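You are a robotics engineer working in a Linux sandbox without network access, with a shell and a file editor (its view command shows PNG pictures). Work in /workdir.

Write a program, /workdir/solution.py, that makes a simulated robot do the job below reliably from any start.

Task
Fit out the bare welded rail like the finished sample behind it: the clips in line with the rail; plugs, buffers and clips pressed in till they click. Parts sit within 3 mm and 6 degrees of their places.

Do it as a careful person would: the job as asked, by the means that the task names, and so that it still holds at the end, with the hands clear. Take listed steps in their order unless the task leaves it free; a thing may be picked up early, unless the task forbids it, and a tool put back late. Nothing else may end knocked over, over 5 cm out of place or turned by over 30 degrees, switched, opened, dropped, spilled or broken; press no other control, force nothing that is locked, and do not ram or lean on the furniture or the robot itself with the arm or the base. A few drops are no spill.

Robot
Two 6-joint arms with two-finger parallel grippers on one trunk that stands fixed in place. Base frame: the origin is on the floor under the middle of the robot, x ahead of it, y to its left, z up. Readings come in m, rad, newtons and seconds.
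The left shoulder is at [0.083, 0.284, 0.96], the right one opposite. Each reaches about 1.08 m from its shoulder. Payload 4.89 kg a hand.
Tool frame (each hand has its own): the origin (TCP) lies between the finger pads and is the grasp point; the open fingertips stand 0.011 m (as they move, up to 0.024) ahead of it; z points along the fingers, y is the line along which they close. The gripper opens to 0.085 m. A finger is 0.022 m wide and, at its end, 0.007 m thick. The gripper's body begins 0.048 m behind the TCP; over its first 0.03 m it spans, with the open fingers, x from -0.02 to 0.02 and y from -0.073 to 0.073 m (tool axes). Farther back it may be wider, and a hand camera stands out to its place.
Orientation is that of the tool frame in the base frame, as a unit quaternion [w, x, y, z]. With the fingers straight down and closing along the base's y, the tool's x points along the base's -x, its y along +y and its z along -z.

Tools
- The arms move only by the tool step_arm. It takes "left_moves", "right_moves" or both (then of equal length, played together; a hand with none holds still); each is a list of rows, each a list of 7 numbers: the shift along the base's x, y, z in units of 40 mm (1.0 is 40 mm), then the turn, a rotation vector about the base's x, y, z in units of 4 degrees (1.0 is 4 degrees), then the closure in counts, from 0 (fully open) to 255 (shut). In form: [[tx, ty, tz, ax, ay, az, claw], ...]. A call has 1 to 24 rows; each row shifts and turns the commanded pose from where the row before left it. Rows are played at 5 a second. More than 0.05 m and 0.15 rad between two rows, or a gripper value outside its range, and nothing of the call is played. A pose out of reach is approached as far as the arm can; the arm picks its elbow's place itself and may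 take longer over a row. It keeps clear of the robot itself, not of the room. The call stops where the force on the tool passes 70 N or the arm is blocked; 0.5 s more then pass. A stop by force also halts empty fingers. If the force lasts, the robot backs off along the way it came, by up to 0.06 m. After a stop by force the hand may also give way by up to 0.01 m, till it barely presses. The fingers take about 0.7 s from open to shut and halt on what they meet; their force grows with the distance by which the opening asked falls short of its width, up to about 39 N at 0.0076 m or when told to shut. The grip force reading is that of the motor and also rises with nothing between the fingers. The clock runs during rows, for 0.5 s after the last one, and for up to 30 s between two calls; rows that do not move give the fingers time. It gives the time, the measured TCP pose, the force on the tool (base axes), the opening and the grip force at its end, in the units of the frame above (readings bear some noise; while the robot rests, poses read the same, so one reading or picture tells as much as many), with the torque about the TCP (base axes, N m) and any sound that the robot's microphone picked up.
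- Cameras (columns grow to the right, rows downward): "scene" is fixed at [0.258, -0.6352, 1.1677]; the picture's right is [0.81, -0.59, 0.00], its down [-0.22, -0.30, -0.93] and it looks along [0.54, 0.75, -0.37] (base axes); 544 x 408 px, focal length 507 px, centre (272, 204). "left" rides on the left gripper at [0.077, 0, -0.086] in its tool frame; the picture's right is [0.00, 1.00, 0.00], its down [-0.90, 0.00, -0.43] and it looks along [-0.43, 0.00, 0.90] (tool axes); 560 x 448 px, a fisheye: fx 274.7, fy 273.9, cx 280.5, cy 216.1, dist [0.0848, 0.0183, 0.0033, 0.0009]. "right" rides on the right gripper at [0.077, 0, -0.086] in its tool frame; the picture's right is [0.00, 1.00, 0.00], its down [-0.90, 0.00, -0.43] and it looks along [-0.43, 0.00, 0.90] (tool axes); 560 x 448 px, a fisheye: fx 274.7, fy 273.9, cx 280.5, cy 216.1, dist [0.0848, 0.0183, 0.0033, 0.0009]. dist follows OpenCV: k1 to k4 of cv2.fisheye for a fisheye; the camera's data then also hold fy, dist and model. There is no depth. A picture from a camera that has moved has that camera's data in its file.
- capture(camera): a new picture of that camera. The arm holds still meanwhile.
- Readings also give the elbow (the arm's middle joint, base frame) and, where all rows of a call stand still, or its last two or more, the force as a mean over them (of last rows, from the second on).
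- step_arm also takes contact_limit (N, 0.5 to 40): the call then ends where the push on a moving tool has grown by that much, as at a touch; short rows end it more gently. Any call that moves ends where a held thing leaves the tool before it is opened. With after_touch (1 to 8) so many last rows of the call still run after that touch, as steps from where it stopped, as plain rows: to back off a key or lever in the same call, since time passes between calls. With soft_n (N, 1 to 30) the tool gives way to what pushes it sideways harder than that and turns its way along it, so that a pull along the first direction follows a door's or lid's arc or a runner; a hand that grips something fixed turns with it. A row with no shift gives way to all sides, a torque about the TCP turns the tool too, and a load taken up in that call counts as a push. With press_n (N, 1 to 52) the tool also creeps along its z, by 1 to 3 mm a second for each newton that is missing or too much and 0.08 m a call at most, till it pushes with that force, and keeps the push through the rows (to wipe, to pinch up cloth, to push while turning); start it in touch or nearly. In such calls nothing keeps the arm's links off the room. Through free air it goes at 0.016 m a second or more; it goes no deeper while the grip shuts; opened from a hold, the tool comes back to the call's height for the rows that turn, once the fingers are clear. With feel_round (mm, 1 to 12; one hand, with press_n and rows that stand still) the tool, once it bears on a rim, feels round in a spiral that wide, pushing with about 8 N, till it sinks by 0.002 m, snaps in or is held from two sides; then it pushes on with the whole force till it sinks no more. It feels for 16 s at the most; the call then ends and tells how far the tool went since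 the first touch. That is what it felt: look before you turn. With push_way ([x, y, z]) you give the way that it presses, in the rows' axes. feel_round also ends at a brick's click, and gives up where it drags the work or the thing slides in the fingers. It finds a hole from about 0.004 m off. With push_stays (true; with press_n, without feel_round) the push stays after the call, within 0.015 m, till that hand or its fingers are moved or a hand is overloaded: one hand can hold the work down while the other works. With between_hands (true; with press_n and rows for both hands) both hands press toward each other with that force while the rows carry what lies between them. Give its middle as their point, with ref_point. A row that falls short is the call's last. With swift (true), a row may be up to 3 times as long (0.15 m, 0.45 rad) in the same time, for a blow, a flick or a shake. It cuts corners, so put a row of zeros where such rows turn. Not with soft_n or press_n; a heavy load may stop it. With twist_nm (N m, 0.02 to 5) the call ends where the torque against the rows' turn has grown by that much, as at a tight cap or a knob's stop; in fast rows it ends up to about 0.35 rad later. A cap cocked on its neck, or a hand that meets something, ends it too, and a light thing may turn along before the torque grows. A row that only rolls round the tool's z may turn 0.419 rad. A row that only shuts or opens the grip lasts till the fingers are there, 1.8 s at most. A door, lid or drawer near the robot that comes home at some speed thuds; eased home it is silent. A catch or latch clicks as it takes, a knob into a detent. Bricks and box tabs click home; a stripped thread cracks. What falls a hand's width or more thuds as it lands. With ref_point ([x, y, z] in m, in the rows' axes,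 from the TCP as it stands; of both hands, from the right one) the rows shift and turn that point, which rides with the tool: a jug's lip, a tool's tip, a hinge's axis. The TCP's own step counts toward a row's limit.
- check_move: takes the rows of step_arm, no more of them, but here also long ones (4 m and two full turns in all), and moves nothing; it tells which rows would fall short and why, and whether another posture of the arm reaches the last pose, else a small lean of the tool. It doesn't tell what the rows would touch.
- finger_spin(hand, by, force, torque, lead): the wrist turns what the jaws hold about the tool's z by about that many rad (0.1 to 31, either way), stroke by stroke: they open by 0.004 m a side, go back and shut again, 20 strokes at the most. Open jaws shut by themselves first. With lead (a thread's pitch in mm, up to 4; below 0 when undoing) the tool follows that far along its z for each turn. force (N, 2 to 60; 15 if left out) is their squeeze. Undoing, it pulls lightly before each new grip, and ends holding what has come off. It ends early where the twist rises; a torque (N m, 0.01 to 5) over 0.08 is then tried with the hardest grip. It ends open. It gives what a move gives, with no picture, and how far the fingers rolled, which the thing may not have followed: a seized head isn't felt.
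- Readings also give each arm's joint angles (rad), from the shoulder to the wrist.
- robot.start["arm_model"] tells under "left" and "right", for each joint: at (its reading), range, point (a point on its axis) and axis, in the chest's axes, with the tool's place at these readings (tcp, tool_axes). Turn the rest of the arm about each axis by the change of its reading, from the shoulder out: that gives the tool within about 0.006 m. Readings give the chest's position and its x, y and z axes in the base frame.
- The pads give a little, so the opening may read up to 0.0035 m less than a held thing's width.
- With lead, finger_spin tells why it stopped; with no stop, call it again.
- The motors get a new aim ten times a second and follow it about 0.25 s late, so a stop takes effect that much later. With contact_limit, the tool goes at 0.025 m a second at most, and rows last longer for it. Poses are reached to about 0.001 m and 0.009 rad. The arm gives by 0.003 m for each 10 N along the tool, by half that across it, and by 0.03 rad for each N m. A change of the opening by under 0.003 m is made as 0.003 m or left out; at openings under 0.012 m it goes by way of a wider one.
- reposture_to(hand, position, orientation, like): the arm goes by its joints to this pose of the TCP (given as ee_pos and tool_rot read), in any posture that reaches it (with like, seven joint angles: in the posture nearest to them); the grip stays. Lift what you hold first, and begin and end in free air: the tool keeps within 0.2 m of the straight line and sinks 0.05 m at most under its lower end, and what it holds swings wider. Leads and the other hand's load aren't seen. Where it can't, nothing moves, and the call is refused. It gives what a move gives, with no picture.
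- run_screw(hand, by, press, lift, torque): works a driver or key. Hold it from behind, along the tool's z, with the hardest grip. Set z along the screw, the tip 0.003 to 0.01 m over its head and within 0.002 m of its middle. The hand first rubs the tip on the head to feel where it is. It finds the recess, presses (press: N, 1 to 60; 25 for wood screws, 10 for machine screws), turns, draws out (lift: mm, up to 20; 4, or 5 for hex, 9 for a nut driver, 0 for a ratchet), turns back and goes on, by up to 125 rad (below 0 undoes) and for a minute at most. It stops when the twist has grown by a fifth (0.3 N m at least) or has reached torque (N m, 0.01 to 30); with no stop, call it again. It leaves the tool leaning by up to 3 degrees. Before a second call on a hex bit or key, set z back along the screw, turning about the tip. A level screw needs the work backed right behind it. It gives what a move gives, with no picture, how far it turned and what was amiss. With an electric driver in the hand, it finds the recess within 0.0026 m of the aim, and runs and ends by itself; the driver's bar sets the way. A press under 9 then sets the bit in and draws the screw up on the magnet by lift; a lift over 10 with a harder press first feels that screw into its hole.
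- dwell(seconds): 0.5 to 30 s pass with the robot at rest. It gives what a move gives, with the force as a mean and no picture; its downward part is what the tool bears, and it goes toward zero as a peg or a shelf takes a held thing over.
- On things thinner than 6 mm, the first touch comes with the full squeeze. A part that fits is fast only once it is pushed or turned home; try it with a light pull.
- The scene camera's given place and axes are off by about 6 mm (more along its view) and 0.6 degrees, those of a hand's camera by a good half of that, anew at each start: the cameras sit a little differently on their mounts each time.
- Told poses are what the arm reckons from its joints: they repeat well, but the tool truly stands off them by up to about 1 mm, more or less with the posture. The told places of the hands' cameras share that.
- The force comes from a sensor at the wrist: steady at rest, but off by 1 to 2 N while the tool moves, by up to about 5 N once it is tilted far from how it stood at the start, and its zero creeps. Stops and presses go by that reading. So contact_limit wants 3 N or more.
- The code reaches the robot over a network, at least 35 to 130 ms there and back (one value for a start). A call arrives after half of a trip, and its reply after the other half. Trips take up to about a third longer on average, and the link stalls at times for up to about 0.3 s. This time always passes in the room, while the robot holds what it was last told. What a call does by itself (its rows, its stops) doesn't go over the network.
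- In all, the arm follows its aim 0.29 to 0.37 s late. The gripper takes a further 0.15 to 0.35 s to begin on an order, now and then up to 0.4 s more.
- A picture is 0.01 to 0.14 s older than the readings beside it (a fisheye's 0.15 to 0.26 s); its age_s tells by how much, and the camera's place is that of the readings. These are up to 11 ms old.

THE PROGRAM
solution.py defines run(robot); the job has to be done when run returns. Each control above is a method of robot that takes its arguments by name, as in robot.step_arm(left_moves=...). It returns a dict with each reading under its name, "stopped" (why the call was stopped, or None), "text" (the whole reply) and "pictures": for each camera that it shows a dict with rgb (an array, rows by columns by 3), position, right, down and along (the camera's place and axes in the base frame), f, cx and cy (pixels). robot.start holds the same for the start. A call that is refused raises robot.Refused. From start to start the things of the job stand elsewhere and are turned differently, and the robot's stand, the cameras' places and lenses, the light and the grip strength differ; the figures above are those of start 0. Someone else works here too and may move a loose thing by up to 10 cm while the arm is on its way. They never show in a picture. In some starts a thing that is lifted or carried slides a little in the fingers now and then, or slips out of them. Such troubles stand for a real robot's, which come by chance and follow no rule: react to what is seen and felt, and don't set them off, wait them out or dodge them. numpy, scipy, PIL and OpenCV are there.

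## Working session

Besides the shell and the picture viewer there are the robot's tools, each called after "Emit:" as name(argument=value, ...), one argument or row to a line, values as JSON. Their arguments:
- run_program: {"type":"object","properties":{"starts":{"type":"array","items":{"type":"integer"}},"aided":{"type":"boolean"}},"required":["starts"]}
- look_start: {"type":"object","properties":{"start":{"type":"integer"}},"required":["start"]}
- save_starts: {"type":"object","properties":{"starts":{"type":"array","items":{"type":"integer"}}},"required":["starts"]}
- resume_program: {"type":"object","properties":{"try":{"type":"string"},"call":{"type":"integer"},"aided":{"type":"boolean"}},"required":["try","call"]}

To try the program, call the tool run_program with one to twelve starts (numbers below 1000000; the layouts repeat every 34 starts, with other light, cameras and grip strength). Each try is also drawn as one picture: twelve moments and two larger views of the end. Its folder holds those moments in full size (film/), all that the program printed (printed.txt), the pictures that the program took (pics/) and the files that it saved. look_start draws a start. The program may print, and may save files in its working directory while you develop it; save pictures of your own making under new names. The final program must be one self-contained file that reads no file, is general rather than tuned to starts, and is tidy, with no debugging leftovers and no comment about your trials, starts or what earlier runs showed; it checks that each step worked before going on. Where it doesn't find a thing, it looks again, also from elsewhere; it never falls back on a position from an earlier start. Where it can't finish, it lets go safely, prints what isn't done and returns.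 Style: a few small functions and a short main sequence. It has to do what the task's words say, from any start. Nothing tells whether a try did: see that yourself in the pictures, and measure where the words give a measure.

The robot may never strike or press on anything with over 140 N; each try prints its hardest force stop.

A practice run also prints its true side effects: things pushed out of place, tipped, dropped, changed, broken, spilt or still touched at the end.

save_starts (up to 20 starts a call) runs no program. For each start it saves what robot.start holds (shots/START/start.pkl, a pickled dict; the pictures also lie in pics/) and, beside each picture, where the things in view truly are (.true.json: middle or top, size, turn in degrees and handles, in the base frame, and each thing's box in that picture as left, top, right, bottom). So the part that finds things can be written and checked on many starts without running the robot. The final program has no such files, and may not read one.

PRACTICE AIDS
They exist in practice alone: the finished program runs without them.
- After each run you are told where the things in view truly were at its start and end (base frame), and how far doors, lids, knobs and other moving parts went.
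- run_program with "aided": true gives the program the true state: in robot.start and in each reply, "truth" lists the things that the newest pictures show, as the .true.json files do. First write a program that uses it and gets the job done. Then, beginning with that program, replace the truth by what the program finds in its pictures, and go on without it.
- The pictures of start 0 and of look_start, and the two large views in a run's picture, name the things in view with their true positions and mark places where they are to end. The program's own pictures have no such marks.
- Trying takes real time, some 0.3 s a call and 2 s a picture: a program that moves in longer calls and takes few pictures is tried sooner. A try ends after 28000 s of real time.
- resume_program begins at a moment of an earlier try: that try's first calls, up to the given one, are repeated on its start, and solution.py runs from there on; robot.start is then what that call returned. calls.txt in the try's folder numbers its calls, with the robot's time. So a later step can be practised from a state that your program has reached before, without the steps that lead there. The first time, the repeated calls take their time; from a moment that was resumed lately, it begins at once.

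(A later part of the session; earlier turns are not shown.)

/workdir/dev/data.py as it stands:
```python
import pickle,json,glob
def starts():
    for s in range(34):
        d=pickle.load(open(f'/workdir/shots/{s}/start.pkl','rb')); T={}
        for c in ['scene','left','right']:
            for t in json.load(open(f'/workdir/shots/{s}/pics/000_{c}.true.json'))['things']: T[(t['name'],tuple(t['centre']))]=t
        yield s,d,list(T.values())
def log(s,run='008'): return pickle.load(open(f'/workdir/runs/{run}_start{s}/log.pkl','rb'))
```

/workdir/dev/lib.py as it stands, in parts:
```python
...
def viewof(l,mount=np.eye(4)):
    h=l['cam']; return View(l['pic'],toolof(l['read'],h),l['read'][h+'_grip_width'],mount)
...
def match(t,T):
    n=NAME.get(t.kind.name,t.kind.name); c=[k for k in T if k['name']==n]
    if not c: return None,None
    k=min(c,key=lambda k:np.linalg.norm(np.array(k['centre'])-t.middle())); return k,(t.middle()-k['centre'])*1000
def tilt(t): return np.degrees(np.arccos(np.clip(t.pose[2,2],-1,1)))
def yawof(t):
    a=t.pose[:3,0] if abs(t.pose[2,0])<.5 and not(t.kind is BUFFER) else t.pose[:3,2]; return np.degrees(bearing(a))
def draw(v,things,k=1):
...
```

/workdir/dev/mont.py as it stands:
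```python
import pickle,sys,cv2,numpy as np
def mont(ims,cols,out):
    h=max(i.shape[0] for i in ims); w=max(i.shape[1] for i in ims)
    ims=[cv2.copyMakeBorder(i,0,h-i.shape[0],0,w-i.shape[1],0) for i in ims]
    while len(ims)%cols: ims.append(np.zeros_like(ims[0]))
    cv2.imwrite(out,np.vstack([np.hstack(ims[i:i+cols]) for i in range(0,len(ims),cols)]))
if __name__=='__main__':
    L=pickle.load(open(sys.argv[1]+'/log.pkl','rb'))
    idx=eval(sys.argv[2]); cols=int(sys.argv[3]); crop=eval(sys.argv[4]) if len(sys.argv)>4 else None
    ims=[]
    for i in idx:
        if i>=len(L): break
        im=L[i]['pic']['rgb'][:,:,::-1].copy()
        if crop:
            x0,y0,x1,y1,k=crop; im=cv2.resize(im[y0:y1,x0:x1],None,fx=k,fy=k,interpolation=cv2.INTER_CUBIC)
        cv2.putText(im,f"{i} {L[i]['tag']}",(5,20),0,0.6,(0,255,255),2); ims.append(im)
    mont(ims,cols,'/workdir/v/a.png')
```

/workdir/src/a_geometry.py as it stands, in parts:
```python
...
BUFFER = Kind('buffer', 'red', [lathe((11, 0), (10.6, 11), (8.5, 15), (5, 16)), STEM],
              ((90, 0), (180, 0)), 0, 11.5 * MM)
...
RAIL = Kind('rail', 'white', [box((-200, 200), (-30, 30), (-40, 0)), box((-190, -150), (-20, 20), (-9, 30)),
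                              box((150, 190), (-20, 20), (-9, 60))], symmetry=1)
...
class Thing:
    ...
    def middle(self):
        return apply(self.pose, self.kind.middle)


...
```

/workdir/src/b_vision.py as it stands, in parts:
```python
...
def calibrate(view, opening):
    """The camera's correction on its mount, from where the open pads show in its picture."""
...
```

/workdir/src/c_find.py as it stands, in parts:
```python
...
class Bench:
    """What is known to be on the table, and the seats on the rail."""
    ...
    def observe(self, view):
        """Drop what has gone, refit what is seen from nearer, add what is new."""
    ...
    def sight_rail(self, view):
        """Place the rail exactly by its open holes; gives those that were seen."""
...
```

Emit:
run_program(
  starts=[12,13,14,15,16,17,18,19,20,21,22],
  aided=true,
)

```text
start 12: the program ran to its end; ended at 44 s after 16 calls; force stops 0; side effects: none; picture: runs/010_start12/film.png
truly, at the start (base frame, m): welded rail middle [0.896, 0.035, 0.79], turned -77.0 degrees; collar bush middle [0.753, -0.216, 0.763], turned -16.0 degrees; collar bush middle [0.76, 0.04, 0.763], turned -93.0 degrees; tube plug middle [0.687, -0.305, 0.751], turned -92.0 degrees; rubber buffer middle [0.649, 0.245, 0.751], turned -65.0 degrees; cable clip middle [0.7, 0.225, 0.763], turned -90.0 degrees; tube plug middle [0.758, -0.148, 0.751], turned 88.0 degrees; rubber buffer middle [0.763, 0.337, 0.751], turned 98.0 degrees; cable clip middle [0.701, 0.047, 0.749], turned -37.0 degrees; clip block middle [0.7, 0.25, 0.749], turned -90.0 degrees; bush block middle [0.7, -0.05, 0.761], turned -90.0 degrees
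truly, at the end (base frame, m): welded rail middle [0.896, 0.035, 0.79], turned -77.0 degrees; collar bush middle [0.753, -0.216, 0.763], turned -16.0 degrees; collar bush middle [0.76, 0.04, 0.763], turned -93.0 degrees; tube plug middle [0.687, -0.305, 0.751], turned -92.0 degrees; rubber buffer middle [0.649, 0.245, 0.751], turned -65.0 degrees; cable clip middle [0.7, 0.225, 0.763], turned -90.0 degrees; tube plug middle [0.758, -0.148, 0.751], turned 88.0 degrees; rubber buffer middle [0.763, 0.337, 0.751], turned 98.0 degrees; cable clip middle [0.701, 0.047, 0.749], turned -37.0 degrees; bush block middle [0.7, -0.05, 0.761], turned -90.0 degrees; clip block middle [0.7, 0.25, 0.749], turned -90.0 degrees
[16 44s] surveyed stand rail bush block plug clip clip buffer bush bush clip block buffer plug clip | plugNone plugNone clip0 clip3 buffer2 buffer4 bush1 bush5
END t=44 cpu=24

start 13: the program ran to its end; ended at 46 s after 14 calls; force stops 0; side effects: none; picture: runs/010_start13/film.png
truly, at the start (base frame, m): welded rail middle [0.999, -0.056, 0.79], turned -88.0 degrees; collar bush middle [0.758, -0.062, 0.763], turned -122.0 degrees; collar bush middle [0.738, 0.108, 0.763], turned 60.0 degrees; tube plug middle [0.826, -0.029, 0.751], turned -121.0 degrees; rubber buffer middle [0.735, 0.255, 0.751], turned -51.0 degrees; cable clip middle [0.828, 0.133, 0.763], turned -83.0 degrees; tube plug middle [0.869, -0.441, 0.751], turned -32.0 degrees; rubber buffer middle [0.958, 0.364, 0.751], turned -94.0 degrees; cable clip middle [0.834, 0.084, 0.763], turned -83.0 degrees; clip block middle [0.825, 0.158, 0.749], turned -83.0 degrees
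truly, at the end (base frame, m): welded rail middle [0.999, -0.056, 0.79], turned -88.0 degrees; collar bush middle [0.758, -0.062, 0.763], turned -122.0 degrees; collar bush middle [0.738, 0.108, 0.763], turned 60.0 degrees; tube plug middle [0.826, -0.029, 0.751], turned -121.0 degrees; rubber buffer middle [0.735, 0.255, 0.751], turned -51.0 degrees; cable clip middle [0.828, 0.133, 0.763], turned -83.0 degrees; tube plug middle [0.869, -0.441, 0.751], turned -32.0 degrees; rubber buffer middle [0.958, 0.364, 0.751], turned -94.0 degrees; cable clip middle [0.834, 0.084, 0.763], turned -83.0 degrees; bush block middle [0.8, -0.15, 0.761], turned -90.0 degrees; clip block middle [0.825, 0.158, 0.749], turned -83.0 degrees
[14 46s] surveyed stand rail clip block bush block plug clip clip buffer bush bush plug plug clip | plugNone plugNone clip0 clip3 buffer2 buffer4 bush1 bush5
END t=46 cpu=28

start 14: the program ran to its end; ended at 46 s after 15 calls; force stops 0; side effects: none; picture: runs/010_start14/film.png
truly, at the start (base frame, m): welded rail middle [0.939, -0.022, 0.79], turned -95.0 degrees; collar bush middle [0.857, -0.008, 0.763], turned 129.0 degrees; collar bush middle [0.824, -0.293, 0.763], turned -135.0 degrees; tube plug middle [0.839, -0.182, 0.751], turned -134.0 degrees; rubber buffer middle [0.786, 0.283, 0.751], turned 11.0 degrees; cable clip middle [0.755, 0.1, 0.763], turned -91.0 degrees; tube plug middle [0.77, -0.416, 0.751], turned 65.0 degrees; rubber buffer middle [0.788, 0.032, 0.754], turned 18.0 degrees; cable clip middle [0.858, -0.112, 0.749], turned 59.0 degrees; clip block middle [0.755, 0.125, 0.749], turned -91.0 degrees; bush block middle [0.75, -0.15, 0.761], turned -90.0 degrees
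truly, at the end (base frame, m): welded rail middle [0.939, -0.022, 0.79], turned -95.0 degrees; collar bush middle [0.857, -0.008, 0.763], turned 129.0 degrees; collar bush middle [0.824, -0.293, 0.763], turned -135.0 degrees; tube plug middle [0.839, -0.182, 0.751], turned -134.0 degrees; rubber buffer middle [0.786, 0.283, 0.751], turned 11.0 degrees; cable clip middle [0.755, 0.1, 0.763], turned -91.0 degrees; tube plug middle [0.77, -0.416, 0.751], turned 65.0 degrees; rubber buffer middle [0.788, 0.032, 0.754], turned 18.0 degrees; cable clip middle [0.858, -0.112, 0.749], turned 59.0 degrees; bush block middle [0.75, -0.15, 0.761], turned -90.0 degrees; clip block middle [0.755, 0.125, 0.749], turned -91.0 degrees
[15 46s] surveyed stand rail clip block bush block clip clip buffer bush plug buffer bush clip | plugNone plugNone clip0 clip3 buffer2 buffer4 bush1 bush5
END t=46 cpu=27

start 15: the program ran to its end; ended at 44 s after 15 calls; force stops 0; side effects: none; picture: runs/010_start15/film.png
truly, at the start (base frame, m): welded rail middle [0.83, 0.073, 0.79], turned -88.0 degrees; collar bush middle [0.717, -0.142, 0.763], turned -115.0 degrees; collar bush middle [0.934, 0.119, 0.763], turned -159.0 degrees; tube plug middle [0.638, -0.223, 0.751], turned -41.0 degrees; rubber buffer middle [0.751, 0.05, 0.751], turned 64.0 degrees; cable clip middle [0.701, 0.226, 0.763], turned -109.0 degrees; tube plug middle [0.766, -0.244, 0.751], turned 172.0 degrees; rubber buffer middle [0.85, 0.324, 0.751], turned -118.0 degrees; cable clip middle [0.705, 0.036, 0.749], turned -177.0 degrees; clip block middle [0.709, 0.249, 0.749], turned -109.0 degrees; bush block middle [0.7, -0.05, 0.761], turned -90.0 degrees
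truly, at the end (base frame, m): welded rail middle [0.83, 0.073, 0.79], turned -88.0 degrees; collar bush middle [0.717, -0.142, 0.763], turned -115.0 degrees; collar bush middle [0.934, 0.119, 0.763], turned -159.0 degrees; tube plug middle [0.638, -0.223, 0.751], turned -41.0 degrees; rubber buffer middle [0.751, 0.05, 0.751], turned 64.0 degrees; cable clip middle [0.701, 0.226, 0.763], turned -109.0 degrees; tube plug middle [0.766, -0.244, 0.751], turned 172.0 degrees; rubber buffer middle [0.85, 0.324, 0.751], turned -118.0 degrees; cable clip middle [0.705, 0.036, 0.749], turned -177.0 degrees; bush block middle [0.7, -0.05, 0.761], turned -90.0 degrees; clip block middle [0.709, 0.249, 0.749], turned -109.0 degrees
[15 44s] surveyed stand rail bush block plug clip clip buffer buffer bush bush clip block plug | plugNone plugNone clip0 clip3 buffer2 buffer4 bush1 bush5
END t=44 cpu=20

start 16: the program ran to its end; ended at 44 s after 15 calls; force stops 0; side effects: none; picture: runs/010_start16/film.png
truly, at the start (base frame, m): welded rail middle [0.881, 0.057, 0.79], turned 77.0 degrees; collar bush middle [0.689, -0.286, 0.763], turned 17.0 degrees; collar bush middle [0.631, -0.231, 0.763], turned 177.0 degrees; tube plug middle [0.76, -0.347, 0.751], turned 20.0 degrees; rubber buffer middle [0.755, 0.342, 0.751], turned 23.0 degrees; cable clip middle [0.654, 0.116, 0.763], turned -76.0 degrees; tube plug middle [0.786, -0.233, 0.751], turned -50.0 degrees; rubber buffer middle [0.803, 0.359, 0.751], turned 165.0 degrees; cable clip middle [0.666, 0.068, 0.763], turned -76.0 degrees; clip block middle [0.648, 0.141, 0.749], turned -76.0 degrees; bush block middle [0.7, -0.1, 0.761], turned -90.0 degrees
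truly, at the end (base frame, m): welded rail middle [0.881, 0.057, 0.79], turned 77.0 degrees; collar bush middle [0.689, -0.286, 0.763], turned 17.0 degrees; collar bush middle [0.631, -0.231, 0.763], turned 177.0 degrees; tube plug middle [0.76, -0.347, 0.751], turned 20.0 degrees; rubber buffer middle [0.755, 0.342, 0.751], turned 23.0 degrees; cable clip middle [0.654, 0.116, 0.763], turned -76.0 degrees; tube plug middle [0.786, -0.233, 0.751], turned -50.0 degrees; rubber buffer middle [0.803, 0.359, 0.751], turned 165.0 degrees; cable clip middle [0.666, 0.068, 0.763], turned -76.0 degrees; clip block middle [0.648, 0.141, 0.749], turned -76.0 degrees; bush block middle [0.7, -0.1, 0.761], turned -90.0 degrees
[15 44s] surveyed stand rail bush block buffer buffer plug plug clip clip bush clip block | plugNone plugNone clip0 clip3 buffer2 buffer4 bush1 bush5
END t=44 cpu=27

start 17: the program ran to its end; ended at 44 s after 15 calls; force stops 0; side effects: none; picture: runs/010_start17/film.png
truly, at the start (base frame, m): welded rail middle [1.051, 0.066, 0.79], turned -113.0 degrees; collar bush middle [0.807, 0.126, 0.763], turned 162.0 degrees; collar bush middle [0.878, -0.314, 0.763], turned -173.0 degrees; tube plug middle [0.851, -0.017, 0.751], turned -161.0 degrees; rubber buffer middle [0.788, 0.242, 0.751], turned 114.0 degrees; cable clip middle [0.889, 0.172, 0.763], turned -79.0 degrees; tube plug middle [0.908, -0.235, 0.751], turned 91.0 degrees; rubber buffer middle [0.889, 0.049, 0.751], turned -76.0 degrees; cable clip middle [0.899, 0.123, 0.763], turned -79.0 degrees; bush block middle [0.85, -0.15, 0.761], turned -90.0 degrees; clip block middle [0.884, 0.196, 0.749], turned -79.0 degrees
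truly, at the end (base frame, m): welded rail middle [1.051, 0.066, 0.79], turned -113.0 degrees; collar bush middle [0.807, 0.126, 0.763], turned 162.0 degrees; collar bush middle [0.878, -0.314, 0.763], turned -173.0 degrees; tube plug middle [0.851, -0.017, 0.751], turned -161.0 degrees; rubber buffer middle [0.788, 0.242, 0.751], turned 114.0 degrees; cable clip middle [0.889, 0.172, 0.763], turned -79.0 degrees; tube plug middle [0.908, -0.235, 0.751], turned 91.0 degrees; rubber buffer middle [0.889, 0.049, 0.751], turned -76.0 degrees; cable clip middle [0.899, 0.123, 0.763], turned -79.0 degrees; clip block middle [0.884, 0.196, 0.749], turned -79.0 degrees; bush block middle [0.85, -0.15, 0.761], turned -90.0 degrees
[15 44s] surveyed stand rail bush block clip block plug clip clip buffer bush buffer plug | plugNone plugNone clip0 clip3 buffer2 buffer4 bush1 bush5
END t=44 cpu=24

start 18: the program ran to its end; ended at 44 s after 15 calls; force stops 0; side effects: none; picture: runs/010_start18/film.png
truly, at the start (base frame, m): welded rail middle [0.896, 0.161, 0.79], turned 104.0 degrees; collar bush middle [0.781, 0.078, 0.763], turned -146.0 degrees; collar bush middle [0.904, -0.214, 0.763], turned 117.0 degrees; tube plug middle [0.738, -0.193, 0.751], turned 55.0 degrees; rubber buffer middle [0.679, 0.108, 0.751], turned -45.0 degrees; cable clip middle [0.707, 0.267, 0.763], turned -80.0 degrees; tube plug middle [0.744, -0.128, 0.751], turned 0.0 degrees; rubber buffer middle [0.729, 0.133, 0.751], turned -128.0 degrees; cable clip middle [0.716, 0.218, 0.763], turned -80.0 degrees; clip block middle [0.702, 0.291, 0.749], turned -80.0 degrees; bush block middle [0.7, 0.0, 0.761], turned -90.0 degrees
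truly, at the end (base frame, m): welded rail middle [0.896, 0.161, 0.79], turned 104.0 degrees; collar bush middle [0.781, 0.078, 0.763], turned -146.0 degrees; collar bush middle [0.904, -0.214, 0.763], turned 117.0 degrees; tube plug middle [0.738, -0.193, 0.751], turned 55.0 degrees; rubber buffer middle [0.679, 0.108, 0.751], turned -45.0 degrees; cable clip middle [0.707, 0.267, 0.763], turned -80.0 degrees; tube plug middle [0.744, -0.128, 0.751], turned 0.0 degrees; rubber buffer middle [0.729, 0.133, 0.751], turned -128.0 degrees; cable clip middle [0.716, 0.218, 0.763], turned -80.0 degrees; clip block middle [0.702, 0.291, 0.749], turned -80.0 degrees; bush block middle [0.7, 0.0, 0.761], turned -90.0 degrees
[15 44s] surveyed stand rail bush block clip block plug plug clip clip buffer bush bush buffer | plugNone plugNone clip0 clip3 buffer2 buffer4 bush1 bush5
END t=44 cpu=18

start 19: the program ran to its end; ended at 42 s after 15 calls; force stops 0; side effects: none; picture: runs/010_start19/film.png
truly, at the start (base frame, m): welded rail middle [0.931, 0.096, 0.79], turned -95.0 degrees; collar bush middle [0.684, 0.031, 0.763], turned 114.0 degrees; collar bush middle [0.676, -0.098, 0.763], turned 72.0 degrees; tube plug middle [0.772, -0.237, 0.751], turned 98.0 degrees; rubber buffer middle [0.844, 0.035, 0.751], turned -27.0 degrees; cable clip middle [0.764, 0.219, 0.763], turned -74.0 degrees; tube plug middle [0.855, -0.165, 0.751], turned -159.0 degrees; rubber buffer middle [0.781, 0.052, 0.751], turned -4.0 degrees; cable clip middle [0.778, 0.171, 0.763], turned -74.0 degrees; bush block middle [0.75, -0.05, 0.761], turned -90.0 degrees; clip block middle [0.757, 0.243, 0.749], turned -74.0 degrees
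truly, at the end (base frame, m): welded rail middle [0.931, 0.096, 0.79], turned -95.0 degrees; collar bush middle [0.684, 0.031, 0.763], turned 114.0 degrees; collar bush middle [0.676, -0.098, 0.763], turned 72.0 degrees; tube plug middle [0.772, -0.237, 0.751], turned 98.0 degrees; rubber buffer middle [0.844, 0.035, 0.751], turned -27.0 degrees; cable clip middle [0.764, 0.219, 0.763], turned -74.0 degrees; tube plug middle [0.855, -0.165, 0.751], turned -159.0 degrees; rubber buffer middle [0.781, 0.052, 0.751], turned -4.0 degrees; cable clip middle [0.778, 0.171, 0.763], turned -74.0 degrees; clip block middle [0.757, 0.243, 0.749], turned -74.0 degrees; bush block middle [0.75, -0.05, 0.761], turned -90.0 degrees
[15 42s] surveyed stand rail clip block bush block clip clip buffer buffer bush bush plug plug | plugNone plugNone clip0 clip3 buffer2 buffer4 bush1 bush5
END t=42 cpu=18

start 20: the program ran to its end; ended at 41 s after 14 calls; force stops 0; side effects: none; picture: runs/010_start20/film.png
truly, at the start (base frame, m): welded rail middle [0.856, -0.048, 0.79], turned 90.0 degrees; collar bush middle [0.695, 0.08, 0.763], turned 33.0 degrees; collar bush middle [0.639, -0.238, 0.763], turned 99.0 degrees; tube plug middle [0.628, -0.369, 0.751], turned -90.0 degrees; rubber buffer middle [0.631, 0.213, 0.751], turned 32.0 degrees; cable clip middle [0.734, 0.194, 0.763], turned -106.0 degrees; tube plug middle [0.691, -0.051, 0.751], turned 157.0 degrees; rubber buffer middle [0.767, -0.025, 0.751], turned 159.0 degrees; cable clip middle [0.663, 0.025, 0.749], turned 29.0 degrees; bush block middle [0.7, -0.15, 0.761], turned -90.0 degrees; clip block middle [0.741, 0.219, 0.749], turned -106.0 degrees
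truly, at the end (base frame, m): welded rail middle [0.856, -0.048, 0.79], turned 90.0 degrees; collar bush middle [0.695, 0.08, 0.763], turned 33.0 degrees; collar bush middle [0.639, -0.238, 0.763], turned 99.0 degrees; tube plug middle [0.628, -0.369, 0.751], turned -90.0 degrees; rubber buffer middle [0.631, 0.213, 0.751], turned 32.0 degrees; cable clip middle [0.734, 0.194, 0.763], turned -106.0 degrees; tube plug middle [0.691, -0.051, 0.751], turned 157.0 degrees; rubber buffer middle [0.767, -0.025, 0.751], turned 159.0 degrees; cable clip middle [0.663, 0.025, 0.749], turned 29.0 degrees; bush block middle [0.7, -0.15, 0.761], turned -90.0 degrees; clip block middle [0.741, 0.219, 0.749], turned -106.0 degrees
[14 41s] surveyed stand rail clip block bush block plug clip buffer bush clip buffer plug bush | plugNone plugNone clip0 clip3 buffer2 buffer4 bush1 bush5
END t=41 cpu=21

start 21: the program ran to its end; ended at 52 s after 15 calls; force stops 0; side effects: none; picture: runs/010_start21/film.png
truly, at the start (base frame, m): welded rail middle [0.89, 0.096, 0.79], turned 75.0 degrees; collar bush middle [0.793, -0.28, 0.763], turned 169.0 degrees; collar bush middle [0.671, -0.219, 0.763], turned -23.0 degrees; tube plug middle [0.629, -0.101, 0.751], turned -169.0 degrees; rubber buffer middle [0.698, 0.293, 0.751], turned -89.0 degrees; cable clip middle [0.741, 0.048, 0.763], turned -100.0 degrees; tube plug middle [0.953, -0.183, 0.751], turned 173.0 degrees; rubber buffer middle [0.625, 0.243, 0.751], turned -178.0 degrees; cable clip middle [0.732, -0.001, 0.763], turned -100.0 degrees; clip block middle [0.745, 0.072, 0.749], turned -100.0 degrees; bush block middle [0.7, -0.1, 0.761], turned -90.0 degrees
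truly, at the end (base frame, m): welded rail middle [0.89, 0.096, 0.79], turned 75.0 degrees; collar bush middle [0.793, -0.28, 0.763], turned 169.0 degrees; collar bush middle [0.671, -0.219, 0.763], turned -23.0 degrees; tube plug middle [0.629, -0.101, 0.751], turned -169.0 degrees; rubber buffer middle [0.698, 0.293, 0.751], turned -89.0 degrees; cable clip middle [0.741, 0.048, 0.763], turned -100.0 degrees; tube plug middle [0.953, -0.183, 0.751], turned 173.0 degrees; rubber buffer middle [0.625, 0.243, 0.751], turned -178.0 degrees; cable clip middle [0.732, -0.001, 0.763], turned -100.0 degrees; clip block middle [0.745, 0.072, 0.749], turned -100.0 degrees; bush block middle [0.7, -0.1, 0.761], turned -90.0 degrees
[15 52s] surveyed stand rail bush block clip block clip clip buffer bush plug buffer bush plug | plugNone plugNone clip0 clip3 buffer2 buffer4 bush1 bush5
END t=52 cpu=27

start 22: the program ran to its end; ended at 46 s after 15 calls; force stops 0; side effects: none; picture: runs/010_start22/film.png
truly, at the start (base frame, m): welded rail middle [0.855, 0.061, 0.79], turned 96.0 degrees; collar bush middle [1.024, 0.006, 0.763], turned -62.0 degrees; collar bush middle [0.676, -0.064, 0.763], turned 31.0 degrees; tube plug middle [0.713, -0.178, 0.751], turned 161.0 degrees; rubber buffer middle [0.749, 0.415, 0.751], turned 67.0 degrees; cable clip middle [0.75, 0.225, 0.763], turned -90.0 degrees; tube plug middle [0.755, -0.336, 0.751], turned 177.0 degrees; rubber buffer middle [0.913, 0.362, 0.751], turned 175.0 degrees; cable clip middle [0.75, 0.175, 0.763], turned -90.0 degrees; clip block middle [0.75, 0.25, 0.749], turned -90.0 degrees; bush block middle [0.75, -0.05, 0.761], turned -90.0 degrees
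truly, at the end (base frame, m): welded rail middle [0.855, 0.061, 0.79], turned 96.0 degrees; collar bush middle [1.024, 0.006, 0.763], turned -62.0 degrees; collar bush middle [0.676, -0.064, 0.763], turned 31.0 degrees; tube plug middle [0.713, -0.178, 0.751], turned 161.0 degrees; rubber buffer middle [0.749, 0.415, 0.751], turned 67.0 degrees; cable clip middle [0.75, 0.225, 0.763], turned -90.0 degrees; tube plug middle [0.755, -0.336, 0.751], turned 177.0 degrees; rubber buffer middle [0.913, 0.362, 0.751], turned 175.0 degrees; cable clip middle [0.75, 0.175, 0.763], turned -90.0 degrees; bush block middle [0.75, -0.05, 0.761], turned -90.0 degrees; clip block middle [0.75, 0.25, 0.749], turned -90.0 degrees
[15 46s] surveyed stand rail clip block bush block clip clip buffer bush plug plug buffer bush | plugNone plugNone clip0 clip3 buffer2 buffer4 bush1 bush5
END t=46 cpu=21
```

Emit:
run_program(
  starts=[23,24,25,26,27,28,29,30,31,32,33],
  aided=true,
)

```text
start 23: the program ran to its end; ended at 45 s after 16 calls; force stops 0; side effects: none; picture: runs/011_start23/film.png
truly, at the start (base frame, m): welded rail middle [0.899, 0.038, 0.79], turned -79.0 degrees; collar bush middle [0.654, 0.073, 0.763], turned -105.0 degrees; collar bush middle [0.76, -0.111, 0.763], turned 91.0 degrees; tube plug middle [0.625, -0.024, 0.751], turned -2.0 degrees; rubber buffer middle [0.727, 0.066, 0.751], turned 54.0 degrees; cable clip middle [0.737, 0.263, 0.763], turned -66.0 degrees; tube plug middle [0.725, -0.211, 0.751], turned -132.0 degrees; rubber buffer middle [0.665, 0.155, 0.751], turned 14.0 degrees; cable clip middle [0.777, 0.098, 0.749], turned -77.0 degrees; clip block middle [0.727, 0.286, 0.749], turned -66.0 degrees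; bush block middle [0.7, -0.05, 0.761], turned -90.0 degrees
truly, at the end (base frame, m): welded rail middle [0.899, 0.038, 0.79], turned -79.0 degrees; collar bush middle [0.654, 0.073, 0.763], turned -105.0 degrees; collar bush middle [0.76, -0.111, 0.763], turned 91.0 degrees; tube plug middle [0.625, -0.024, 0.751], turned -2.0 degrees; rubber buffer middle [0.727, 0.066, 0.751], turned 54.0 degrees; cable clip middle [0.737, 0.263, 0.763], turned -66.0 degrees; tube plug middle [0.725, -0.211, 0.751], turned -132.0 degrees; rubber buffer middle [0.665, 0.155, 0.751], turned 14.0 degrees; cable clip middle [0.777, 0.098, 0.749], turned -77.0 degrees; bush block middle [0.7, -0.05, 0.761], turned -90.0 degrees; clip block middle [0.727, 0.286, 0.749], turned -66.0 degrees
[16 45s] surveyed stand rail bush block clip block plug clip clip buffer bush buffer plug bush | plugNone plugNone clip0 clip3 buffer2 buffer4 bush1 bush5
END t=45 cpu=21

start 24: the program ran to its end; ended at 48 s after 14 calls; force stops 0; side effects: none; picture: runs/011_start24/film.png
truly, at the start (base frame, m): welded rail middle [0.862, -0.033, 0.79], turned -84.0 degrees; collar bush middle [0.638, -0.014, 0.763], turned 43.0 degrees; collar bush middle [0.62, -0.148, 0.763], turned 95.0 degrees; tube plug middle [0.741, 0.013, 0.751], turned -101.0 degrees; rubber buffer middle [0.8, 0.248, 0.751], turned 151.0 degrees; cable clip middle [0.7, 0.125, 0.763], turned -90.0 degrees; tube plug middle [0.743, -0.298, 0.751], turned -15.0 degrees; rubber buffer middle [0.78, 0.179, 0.751], turned -82.0 degrees; cable clip middle [0.758, -0.1, 0.749], turned 173.0 degrees; clip block middle [0.7, 0.15, 0.749], turned -90.0 degrees; bush block middle [0.7, -0.15, 0.761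], turned -90.0 degrees
truly, at the end (base frame, m): welded rail middle [0.862, -0.033, 0.79], turned -84.0 degrees; collar bush middle [0.638, -0.014, 0.763], turned 43.0 degrees; collar bush middle [0.62, -0.148, 0.763], turned 95.0 degrees; tube plug middle [0.741, 0.013, 0.751], turned -101.0 degrees; rubber buffer middle [0.8, 0.248, 0.751], turned 151.0 degrees; cable clip middle [0.7, 0.125, 0.763], turned -90.0 degrees; tube plug middle [0.743, -0.298, 0.751], turned -15.0 degrees; rubber buffer middle [0.78, 0.179, 0.751], turned -82.0 degrees; cable clip middle [0.758, -0.1, 0.749], turned 173.0 degrees; bush block middle [0.7, -0.15, 0.761], turned -90.0 degrees; clip block middle [0.7, 0.15, 0.749], turned -90.0 degrees
[14 48s] surveyed stand rail bush block plug clip clip buffer buffer clip block plug bush bush | plugNone plugNone clip0 clip3 buffer2 buffer4 bush1 bush5
END t=48 cpu=34

start 25: the program ran to its end; ended at 50 s after 14 calls; force stops 0; side effects: none; picture: runs/011_start25/film.png
truly, at the start (base frame, m): welded rail middle [0.822, -0.056, 0.79], turned -89.0 degrees; collar bush middle [0.924, -0.024, 0.763], turned 99.0 degrees; collar bush middle [0.721, -0.447, 0.763], turned 14.0 degrees; tube plug middle [0.629, -0.056, 0.751], turned 130.0 degrees; rubber buffer middle [0.757, 0.011, 0.751], turned 59.0 degrees; cable clip middle [0.675, 0.131, 0.763], turned -89.0 degrees; tube plug middle [0.761, -0.356, 0.751], turned -29.0 degrees; rubber buffer middle [0.946, 0.03, 0.751], turned 166.0 degrees; cable clip middle [0.653, 0.008, 0.749], turned 24.0 degrees; clip block middle [0.675, 0.156, 0.749], turned -89.0 degrees; bush block middle [0.7, -0.15, 0.761], turned -90.0 degrees
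truly, at the end (base frame, m): welded rail middle [0.822, -0.056, 0.79], turned -89.0 degrees; collar bush middle [0.924, -0.024, 0.763], turned 99.0 degrees; collar bush middle [0.721, -0.447, 0.763], turned 14.0 degrees; tube plug middle [0.629, -0.056, 0.751], turned 130.0 degrees; rubber buffer middle [0.757, 0.011, 0.751], turned 59.0 degrees; cable clip middle [0.675, 0.131, 0.763], turned -89.0 degrees; tube plug middle [0.761, -0.356, 0.751], turned -29.0 degrees; rubber buffer middle [0.946, 0.03, 0.751], turned 166.0 degrees; cable clip middle [0.653, 0.008, 0.749], turned 24.0 degrees; bush block middle [0.7, -0.15, 0.761], turned -90.0 degrees; clip block middle [0.675, 0.156, 0.749], turned -89.0 degrees
[14 50s] surveyed stand rail bush block buffer bush plug clip buffer bush clip block plug clip | plugNone plugNone clip0 clip3 buffer2 buffer4 bush1 bush5
END t=50 cpu=34

start 26: the program ran to its end; ended at 43 s after 15 calls; force stops 0; side effects: none; picture: runs/011_start26/film.png
truly, at the start (base frame, m): welded rail middle [0.943, 0.122, 0.79], turned -97.0 degrees; collar bush middle [0.801, -0.048, 0.763], turned -121.0 degrees; collar bush middle [0.849, -0.194, 0.763], turned -168.0 degrees; tube plug middle [0.828, 0.071, 0.751], turned -158.0 degrees; rubber buffer middle [0.702, 0.356, 0.751], turned -51.0 degrees; cable clip middle [0.761, 0.29, 0.763], turned -90.0 degrees; tube plug middle [0.752, -0.13, 0.751], turned -40.0 degrees; rubber buffer middle [0.846, 0.266, 0.751], turned -87.0 degrees; cable clip middle [0.711, 0.132, 0.749], turned -133.0 degrees; clip block middle [0.761, 0.315, 0.749], turned -90.0 degrees
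truly, at the end (base frame, m): welded rail middle [0.943, 0.122, 0.79], turned -97.0 degrees; collar bush middle [0.801, -0.048, 0.763], turned -121.0 degrees; collar bush middle [0.849, -0.194, 0.763], turned -168.0 degrees; tube plug middle [0.828, 0.071, 0.751], turned -158.0 degrees; rubber buffer middle [0.702, 0.356, 0.751], turned -51.0 degrees; cable clip middle [0.761, 0.29, 0.763], turned -90.0 degrees; tube plug middle [0.752, -0.13, 0.751], turned -40.0 degrees; rubber buffer middle [0.846, 0.266, 0.751], turned -87.0 degrees; cable clip middle [0.711, 0.132, 0.749], turned -133.0 degrees; clip block middle [0.761, 0.315, 0.749], turned -90.0 degrees; bush block middle [0.75, 0.0, 0.761], turned -90.0 degrees
[15 43s] surveyed stand rail bush block clip block plug plug clip clip buffer buffer bush bush | plugNone plugNone clip0 clip3 buffer2 buffer4 bush1 bush5
END t=43 cpu=20

start 27: the program ran to its end; ended at 45 s after 15 calls; force stops 0; side effects: none; picture: runs/011_start27/film.png
truly, at the start (base frame, m): welded rail middle [0.904, 0.081, 0.79], turned -95.0 degrees; collar bush middle [0.664, -0.021, 0.763], turned 88.0 degrees; collar bush middle [0.706, -0.236, 0.763], turned -94.0 degrees; tube plug middle [0.771, 0.083, 0.751], turned 123.0 degrees; rubber buffer middle [0.702, 0.327, 0.751], turned -169.0 degrees; cable clip middle [0.738, 0.249, 0.763], turned -89.0 degrees; tube plug middle [0.749, -0.167, 0.751], turned 136.0 degrees; rubber buffer middle [0.794, 0.198, 0.751], turned -111.0 degrees; cable clip middle [0.738, 0.199, 0.763], turned -89.0 degrees; clip block middle [0.737, 0.274, 0.749], turned -89.0 degrees; bush block middle [0.75, -0.05, 0.761], turned -90.0 degrees
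truly, at the end (base frame, m): welded rail middle [0.904, 0.081, 0.79], turned -95.0 degrees; collar bush middle [0.664, -0.021, 0.763], turned 88.0 degrees; collar bush middle [0.706, -0.236, 0.763], turned -94.0 degrees; tube plug middle [0.771, 0.083, 0.751], turned 123.0 degrees; rubber buffer middle [0.702, 0.327, 0.751], turned -169.0 degrees; cable clip middle [0.738, 0.249, 0.763], turned -89.0 degrees; tube plug middle [0.749, -0.167, 0.751], turned 136.0 degrees; rubber buffer middle [0.794, 0.198, 0.751], turned -111.0 degrees; cable clip middle [0.738, 0.199, 0.763], turned -89.0 degrees; clip block middle [0.737, 0.274, 0.749], turned -89.0 degrees; bush block middle [0.75, -0.05, 0.761], turned -90.0 degrees
[15 45s] surveyed stand rail clip block bush block plug clip clip buffer buffer plug bush bush | plugNone plugNone clip0 clip3 buffer2 buffer4 bush1 bush5
END t=45 cpu=19

start 28: the program ran to its end; ended at 46 s after 14 calls; force stops 0; side effects: none; picture: runs/011_start28/film.png
truly, at the start (base frame, m): welded rail middle [0.88, -0.019, 0.79], turned -62.0 degrees; collar bush middle [0.742, -0.377, 0.763], turned -79.0 degrees; collar bush middle [0.688, -0.026, 0.763], turned 161.0 degrees; tube plug middle [0.619, -0.032, 0.751], turned -162.0 degrees; rubber buffer middle [0.607, 0.167, 0.751], turned -46.0 degrees; cable clip middle [0.703, 0.127, 0.763], turned -84.0 degrees; tube plug middle [0.769, -0.27, 0.751], turned -152.0 degrees; rubber buffer middle [0.727, 0.359, 0.751], turned 177.0 degrees; cable clip middle [0.704, 0.026, 0.749], turned 61.0 degrees; clip block middle [0.701, 0.152, 0.749], turned -84.0 degrees; bush block middle [0.7, -0.15, 0.761], turned -90.0 degrees
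truly, at the end (base frame, m): welded rail middle [0.88, -0.019, 0.79], turned -62.0 degrees; collar bush middle [0.742, -0.377, 0.763], turned -79.0 degrees; collar bush middle [0.688, -0.026, 0.763], turned 161.0 degrees; tube plug middle [0.619, -0.032, 0.751], turned -162.0 degrees; rubber buffer middle [0.607, 0.167, 0.751], turned -46.0 degrees; cable clip middle [0.703, 0.127, 0.763], turned -84.0 degrees; tube plug middle [0.769, -0.27, 0.751], turned -152.0 degrees; rubber buffer middle [0.727, 0.359, 0.751], turned 177.0 degrees; cable clip middle [0.704, 0.026, 0.749], turned 61.0 degrees; bush block middle [0.7, -0.15, 0.761], turned -90.0 degrees; clip block middle [0.701, 0.152, 0.749], turned -84.0 degrees
[14 46s] surveyed stand rail bush block clip clip buffer bush clip block plug bush plug buffer clip | plugNone plugNone clip0 clip3 buffer2 buffer4 bush1 bush5
END t=46 cpu=35

start 29: the program ran to its end; ended at 41 s after 14 calls; force stops 0; side effects: none; picture: runs/011_start29/film.png
truly, at the start (base frame, m): welded rail middle [0.882, -0.109, 0.79], turned -103.0 degrees; collar bush middle [0.643, -0.347, 0.763], turned 157.0 degrees; collar bush middle [0.774, -0.104, 0.763], turned 15.0 degrees; tube plug middle [0.661, -0.032, 0.751], turned 165.0 degrees; rubber buffer middle [0.761, -0.009, 0.751], turned -150.0 degrees; cable clip middle [0.777, 0.192, 0.763], turned -88.0 degrees; tube plug middle [0.826, -0.363, 0.751], turned -77.0 degrees; rubber buffer middle [0.622, 0.188, 0.751], turned -178.0 degrees; cable clip middle [0.705, 0.052, 0.749], turned 87.0 degrees; bush block middle [0.7, -0.15, 0.761], turned -90.0 degrees; clip block middle [0.776, 0.217, 0.749], turned -88.0 degrees
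truly, at the end (base frame, m): welded rail middle [0.882, -0.109, 0.79], turned -103.0 degrees; collar bush middle [0.643, -0.347, 0.763], turned 157.0 degrees; collar bush middle [0.774, -0.104, 0.763], turned 15.0 degrees; tube plug middle [0.661, -0.032, 0.751], turned 165.0 degrees; rubber buffer middle [0.761, -0.009, 0.751], turned -150.0 degrees; cable clip middle [0.777, 0.192, 0.763], turned -88.0 degrees; tube plug middle [0.826, -0.363, 0.751], turned -77.0 degrees; rubber buffer middle [0.622, 0.188, 0.751], turned -178.0 degrees; cable clip middle [0.705, 0.052, 0.749], turned 87.0 degrees; bush block middle [0.7, -0.15, 0.761], turned -90.0 degrees; clip block middle [0.776, 0.217, 0.749], turned -88.0 degrees
[14 41s] surveyed stand rail bush block clip block clip clip buffer bush plug buffer bush clip | plugNone plugNone clip0 clip3 buffer2 buffer4 bush1 bush5
END t=41 cpu=25

start 30: the program ran to its end; ended at 45 s after 15 calls; force stops 0; side effects: none; picture: runs/011_start30/film.png
truly, at the start (base frame, m): welded rail middle [0.94, 0.131, 0.79], turned -98.0 degrees; collar bush middle [0.797, 0.277, 0.763], turned -105.0 degrees; collar bush middle [0.821, 0.015, 0.763], turned 73.0 degrees; tube plug middle [0.664, -0.193, 0.751], turned -67.0 degrees; rubber buffer middle [0.716, 0.08, 0.751], turned 8.0 degrees; cable clip middle [0.715, 0.285, 0.763], turned -74.0 degrees; tube plug middle [0.832, 0.069, 0.751], turned -81.0 degrees; rubber buffer middle [0.825, 0.132, 0.751], turned -38.0 degrees; cable clip middle [0.827, 0.183, 0.749], turned 31.0 degrees; clip block middle [0.708, 0.309, 0.749], turned -74.0 degrees; bush block middle [0.75, 0.0, 0.761], turned -90.0 degrees
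truly, at the end (base frame, m): welded rail middle [0.94, 0.131, 0.79], turned -98.0 degrees; collar bush middle [0.797, 0.277, 0.763], turned -105.0 degrees; collar bush middle [0.821, 0.015, 0.763], turned 73.0 degrees; tube plug middle [0.664, -0.193, 0.751], turned -67.0 degrees; rubber buffer middle [0.716, 0.08, 0.751], turned 8.0 degrees; cable clip middle [0.715, 0.285, 0.763], turned -74.0 degrees; tube plug middle [0.832, 0.069, 0.751], turned -81.0 degrees; rubber buffer middle [0.825, 0.132, 0.751], turned -38.0 degrees; cable clip middle [0.827, 0.183, 0.749], turned 31.0 degrees; clip block middle [0.708, 0.309, 0.749], turned -74.0 degrees; bush block middle [0.75, 0.0, 0.761], turned -90.0 degrees
[15 45s] surveyed stand rail clip block bush block plug clip clip buffer buffer bush bush plug | plugNone plugNone clip0 clip3 buffer2 buffer4 bush1 bush5
END t=45 cpu=18

start 31: the program ran to its end; ended at 37 s after 14 calls; force stops 0; side effects: none; picture: runs/011_start31/film.png
truly, at the start (base frame, m): welded rail middle [0.824, 0.006, 0.79], turned 177.0 degrees; collar bush middle [0.658, -0.212, 0.763], turned 143.0 degrees; collar bush middle [0.881, -0.175, 0.763], turned 138.0 degrees; tube plug middle [0.865, -0.088, 0.751], turned -171.0 degrees; rubber buffer middle [0.607, 0.257, 0.751], turned -50.0 degrees; cable clip middle [0.827, 0.168, 0.749], turned -21.0 degrees; tube plug middle [0.693, -0.311, 0.751], turned -5.0 degrees; rubber buffer middle [0.901, 0.139, 0.751], turned 21.0 degrees; cable clip middle [0.811, 0.102, 0.749], turned 115.0 degrees; clip block middle [0.7, 0.2, 0.749], turned -90.0 degrees; bush block middle [0.7, -0.1, 0.761], turned -90.0 degrees
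truly, at the end (base frame, m): welded rail middle [0.824, 0.006, 0.79], turned 177.0 degrees; collar bush middle [0.658, -0.212, 0.763], turned 143.0 degrees; collar bush middle [0.881, -0.175, 0.763], turned 138.0 degrees; tube plug middle [0.865, -0.088, 0.751], turned -171.0 degrees; rubber buffer middle [0.607, 0.257, 0.751], turned -50.0 degrees; cable clip middle [0.827, 0.168, 0.749], turned -21.0 degrees; tube plug middle [0.693, -0.311, 0.751], turned -5.0 degrees; rubber buffer middle [0.901, 0.139, 0.751], turned 21.0 degrees; cable clip middle [0.811, 0.102, 0.749], turned 115.0 degrees; bush block middle [0.7, -0.1, 0.761], turned -90.0 degrees; clip block middle [0.7, 0.2, 0.749], turned -90.0 degrees
[14 36s] surveyed stand rail bush block clip clip buffer bush plug plug clip block buffer bush | plugNone plugNone clip0 clip3 buffer2 buffer4 bush1 bush5
END t=36 cpu=19

start 32: the program ran to its end; ended at 43 s after 15 calls; force stops 0; side effects: none; picture: runs/011_start32/film.png
truly, at the start (base frame, m): welded rail middle [0.915, 0.055, 0.79], turned -88.0 degrees; collar bush middle [0.827, 0.14, 0.763], turned 36.0 degrees; collar bush middle [0.761, -0.175, 0.763], turned 172.0 degrees; tube plug middle [0.867, -0.233, 0.751], turned 144.0 degrees; rubber buffer middle [0.835, 0.245, 0.751], turned 141.0 degrees; cable clip middle [0.717, 0.275, 0.763], turned -71.0 degrees; tube plug middle [0.706, -0.105, 0.751], turned -124.0 degrees; rubber buffer middle [0.673, 0.132, 0.751], turned 54.0 degrees; cable clip middle [0.762, 0.165, 0.749], turned -144.0 degrees; clip block middle [0.709, 0.299, 0.749], turned -71.0 degrees; bush block middle [0.75, 0.0, 0.761], turned -90.0 degrees
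truly, at the end (base frame, m): welded rail middle [0.915, 0.055, 0.79], turned -88.0 degrees; collar bush middle [0.827, 0.14, 0.763], turned 36.0 degrees; collar bush middle [0.761, -0.175, 0.763], turned 172.0 degrees; tube plug middle [0.867, -0.233, 0.751], turned 144.0 degrees; rubber buffer middle [0.835, 0.245, 0.751], turned 141.0 degrees; cable clip middle [0.717, 0.275, 0.763], turned -71.0 degrees; tube plug middle [0.706, -0.105, 0.751], turned -124.0 degrees; rubber buffer middle [0.673, 0.132, 0.751], turned 54.0 degrees; cable clip middle [0.762, 0.165, 0.749], turned -144.0 degrees; bush block middle [0.75, 0.0, 0.761], turned -90.0 degrees; clip block middle [0.709, 0.299, 0.749], turned -71.0 degrees
[15 43s] surveyed stand rail clip block bush block plug clip clip buffer bush bush plug buffer | plugNone plugNone clip0 clip3 buffer2 buffer4 bush1 bush5
END t=43 cpu=17

start 33: the program ran to its end; ended at 46 s after 15 calls; force stops 0; side effects: none; picture: runs/011_start33/film.png
truly, at the start (base frame, m): welded rail middle [0.908, -0.047, 0.79], turned -91.0 degrees; collar bush middle [0.678, -0.418, 0.763], turned 33.0 degrees; collar bush middle [0.823, -0.088, 0.763], turned 92.0 degrees; tube plug middle [0.811, -0.433, 0.751], turned 127.0 degrees; rubber buffer middle [0.82, 0.091, 0.751], turned 89.0 degrees; cable clip middle [0.723, 0.058, 0.763], turned -99.0 degrees; tube plug middle [0.747, -0.353, 0.751], turned -107.0 degrees; rubber buffer middle [0.849, 0.202, 0.751], turned -77.0 degrees; cable clip middle [0.804, 0.028, 0.749], turned 127.0 degrees; clip block middle [0.727, 0.082, 0.749], turned -99.0 degrees; bush block middle [0.75, -0.2, 0.761], turned -90.0 degrees
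truly, at the end (base frame, m): welded rail middle [0.908, -0.047, 0.79], turned -91.0 degrees; collar bush middle [0.678, -0.418, 0.763], turned 33.0 degrees; collar bush middle [0.823, -0.088, 0.763], turned 92.0 degrees; tube plug middle [0.811, -0.433, 0.751], turned 127.0 degrees; rubber buffer middle [0.82, 0.091, 0.751], turned 89.0 degrees; cable clip middle [0.723, 0.058, 0.763], turned -99.0 degrees; tube plug middle [0.747, -0.353, 0.751], turned -107.0 degrees; rubber buffer middle [0.849, 0.202, 0.751], turned -77.0 degrees; cable clip middle [0.804, 0.028, 0.749], turned 127.0 degrees; clip block middle [0.727, 0.082, 0.749], turned -99.0 degrees; bush block middle [0.75, -0.2, 0.761], turned -90.0 degrees
[15 46s] surveyed stand rail clip block bush block clip clip buffer buffer bush plug plug bush | plugNone plugNone clip0 clip3 buffer2 buffer4 bush1 bush5
END t=46 cpu=23
```

```bash
cd /workdir/dev; cat > s1.py <<'EOF'
from lib import *
from multiprocessing import Pool
def slog(s): return pickle.load(open(glob.glob(f'/workdir/runs/0{9 if s<12 else 10 if s<23 else 11:02d}_start{s}/log.pkl')[0],'rb'))
def truth(L,s):
    T={}
    for l in L:
        for t in l.get('truth') or []: T[(t['name'],tuple(t['centre']))]=t
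    return list(T.values())
def mounts(L):
    M={}
    for h in('left','right'):
        P=[l for l in L if l['cam']==h][:3]
        l=dict(P[1]); l['pic']=dict(l['pic'],rgb=np.max([k['pic']['rgb'] for k in P],0)); M[h]=calibrate(viewof(l),.085)
    return M
def survey(s):
    L=slog(s); M=mounts(L); P=[l for l in L if l['cam'] and l['tag']!='start']
    V=[viewof(l,M[l['cam']]) for l in P]
    b=Bench(); b.views=[V[0],V[2],V[1],V[3]]
    for v in b.views+V[4:]: b.observe(v)
    b.sight_rail(V[-1])
    return b,V,truth(L,s)
def one(s):
    t=time.time(); b,V,T=survey(s)
    out=[]; used=[]
    for th in b.things:
        k,e=match(th,T)
        if k is None: continue
        d=np.linalg.norm(e)
        per={'plug':90,'bush':1e-9,'buffer':360,'rail':360}.get(th.kind.name,180); dy=(yawof(th)-k['yaw']+per/2)%per-per/2
        if d>15: out.append(f"FALSE {th.kind.name} {th.middle()} T{tilt(th):.0f}"); continue
        used.append(id(k))
        if d>4 or abs(tilt(th)-k['tilt'])>15 or abs(dy)>12 and th.kind is not BUFFER: out.append(f"{th.kind.name} {e} y{dy:.0f} T{tilt(th):.0f}/{k['tilt']}")
    out+= [f"MISS {k['name']} {k['centre']}" for k in T if id(k) not in used]
    cv2.imwrite(f'../v/s{s}.png',np.vstack([np.hstack([draw(v,b.things,1.5)[:560] for v in vv]) for vv in ((V[0],V[2]),(V[1],V[3]))]))
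    r=b.one(RAIL); k,e=match(r,T)
    return f"{s} n{len(V)} {time.time()-t:.0f}s rail {e} "+'; '.join(out)
if __name__=='__main__':
    S=list(map(int,sys.argv[1:])) or range(34)
    with Pool(2) as p:
        for r in p.imap(one,S): print(r,flush=True)
EOF
export OMP_NUM_THREADS=1 OPENBLAS_NUM_THREADS=1; time python3 s1.py
```

```text
0 n5 15s rail [-0.01 -3.69 -0.19] bush [-3.58  1.84  0.  ] y-0 T0/0
1 n5 32s rail [ 1.83  0.58 -0.82] FALSE clip [0.71 0.08 0.75] T90; FALSE plug [0.57 0.19 0.75] T0; MISS cable clip [0.7, 0.075, 0.763]
2 n5 20s rail [-0.44 -0.22 -1.95] 
3 n5 31s rail [-0.48  2.71 -0.67] FALSE plug [ 0.65 -0.13  0.76] T102; FALSE plug [0.65 0.49 0.76] T102; plug [-5.1   0.4   0.25] y2 T0/0
4 n5 22s rail [ 0.94 -2.23 -0.81] 
5 n5 19s rail [ 0.93 -1.69 -0.61] 
6 n5 16s rail [ 1.6  -0.07 -1.18] 
7 n5 23s rail [-0.27  1.22 -0.6 ] FALSE plug [0.65 0.47 0.76] T102; clip [-4.68 -0.66  0.  ] y1 T90/90; buffer [-4.9 -2.8  0. ] y-3 T90/90; bush [-4.21  1.79  0.  ] y0 T0/0; FALSE plug [ 0.65 -0.49  0.76] T102; FALSE plug [0.65 0.12 0.76] T102
8 n5 16s rail [ 0.53 -0.24 -1.35] 
9 n5 16s rail [1.29 1.92 0.03] FALSE clip [0.73 0.18 0.75] T90; MISS tube plug [0.955, -0.334, 0.751]; MISS cable clip [0.717, 0.178, 0.763]
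10 n5 17s rail [-1.29 -1.58 -1.4 ] FALSE clip [ 0.74 -0.08  0.75] T90
11 n5 16s rail [-0.19 -0.53 -1.06] FALSE plug [ 0.58 -0.15  0.76] T102
12 n5 17s rail [ 1.27  0.76 -0.23] FALSE clip [0.71 0.23 0.75] T90; plug [ 1.69 -2.95  0.25] y-1 T180/0; FALSE clip [0.75 0.05 0.75] T90; MISS cable clip [0.7, 0.225, 0.763]
13 n5 21s rail [-0.46  1.98 -0.36] FALSE plug [ 0.65 -0.13  0.76] T102; FALSE plug [ 0.65 -0.49  0.76] T102; plug [-1.28 -4.01  0.25] y-0 T0/0; FALSE clip [0.69 0.59 0.75] T90; MISS tube plug [0.869, -0.441, 0.751]; MISS rubber buffer [0.958, 0.364, 0.751]
14 n5 21s rail [ 0.77  0.39 -1.57] bush [-5.35  1.18  0.  ] y-0 T0/0; buffer [ 5.1   2.59 -3.  ] y-127 T90/121; FALSE clip [0.65 0.58 0.75] T90; MISS tube plug [0.77, -0.416, 0.751]
15 n5 13s rail [-1.34 -0.39 -0.76] FALSE clip [0.71 0.23 0.75] T90; MISS cable clip [0.701, 0.226, 0.763]
16 n5 21s rail [ 2.44 -1.53 -0.64] buffer [-2.77 -6.54  0.  ] y1 T90/90; buffer [-3.08 -6.45  0.  ] y2 T90/90; FALSE clip [0.67 0.06 0.75] T90; FALSE clip [0.66 0.11 0.75] T90; MISS collar bush [0.631, -0.231, 0.763]; MISS cable clip [0.654, 0.116, 0.763]; MISS cable clip [0.666, 0.068, 0.763]
17 n5 20s rail [ 1.11  0.75 -1.75] plug [-4.21  5.42  0.25] y14 T0/0; buffer [-4.82  3.09  0.  ] y4 T90/90; MISS collar bush [0.878, -0.314, 0.763]
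18 n5 15s rail [-0.17 -1.37 -0.93] bush [-5.7 -0.2  0. ] y-0 T0/0
19 n5 15s rail [ 1.75 -0.22 -1.59] plug [-3.05 -3.26  0.25] y-1 T0/0
20 n5 18s rail [ 0.43 -0.77 -1.25] 
21 n5 22s rail [-0.76 -0.36 -2.15] 
22 n5 18s rail [ 0.08 -1.   -1.76] 
23 n5 16s rail [ 0.28  0.4  -0.74] 
24 n5 26s rail [ 0.6   0.34 -1.72] clip [  2.22  -3.53 -14.  ] y-0 T90/0
25 n5 28s rail [ 1.11  0.65 -1.22] FALSE clip [0.69 0.13 0.75] T90; MISS cable clip [0.675, 0.131, 0.763]
26 n5 14s rail [ 1.03 -0.8  -0.78] 
27 n5 15s rail [ 0.8  -1.55 -0.49] 
28 n5 30s rail [-2.01  1.39 -0.79] clip [  4.33  -3.09 -14.  ] y-1 T90/0
29 n5 19s rail [ 1.3  -0.05 -1.07] FALSE clip [ 0.78 -0.09  0.75] T90; MISS tube plug [0.826, -0.363, 0.751]
30 n5 15s rail [ 0.87 -0.78 -0.9 ] 
31 n5 17s rail [ 0.29 -0.83 -1.32] plug [ 2.99 -4.61  0.25] y0 T180/0
32 n5 12s rail [ 1.06 -0.03 -2.  ] 
33 n5 18s rail [ 2.25 -0.07  0.09] 
real	5m32.717s
user	10m38.223s
sys	0m3.579s
```

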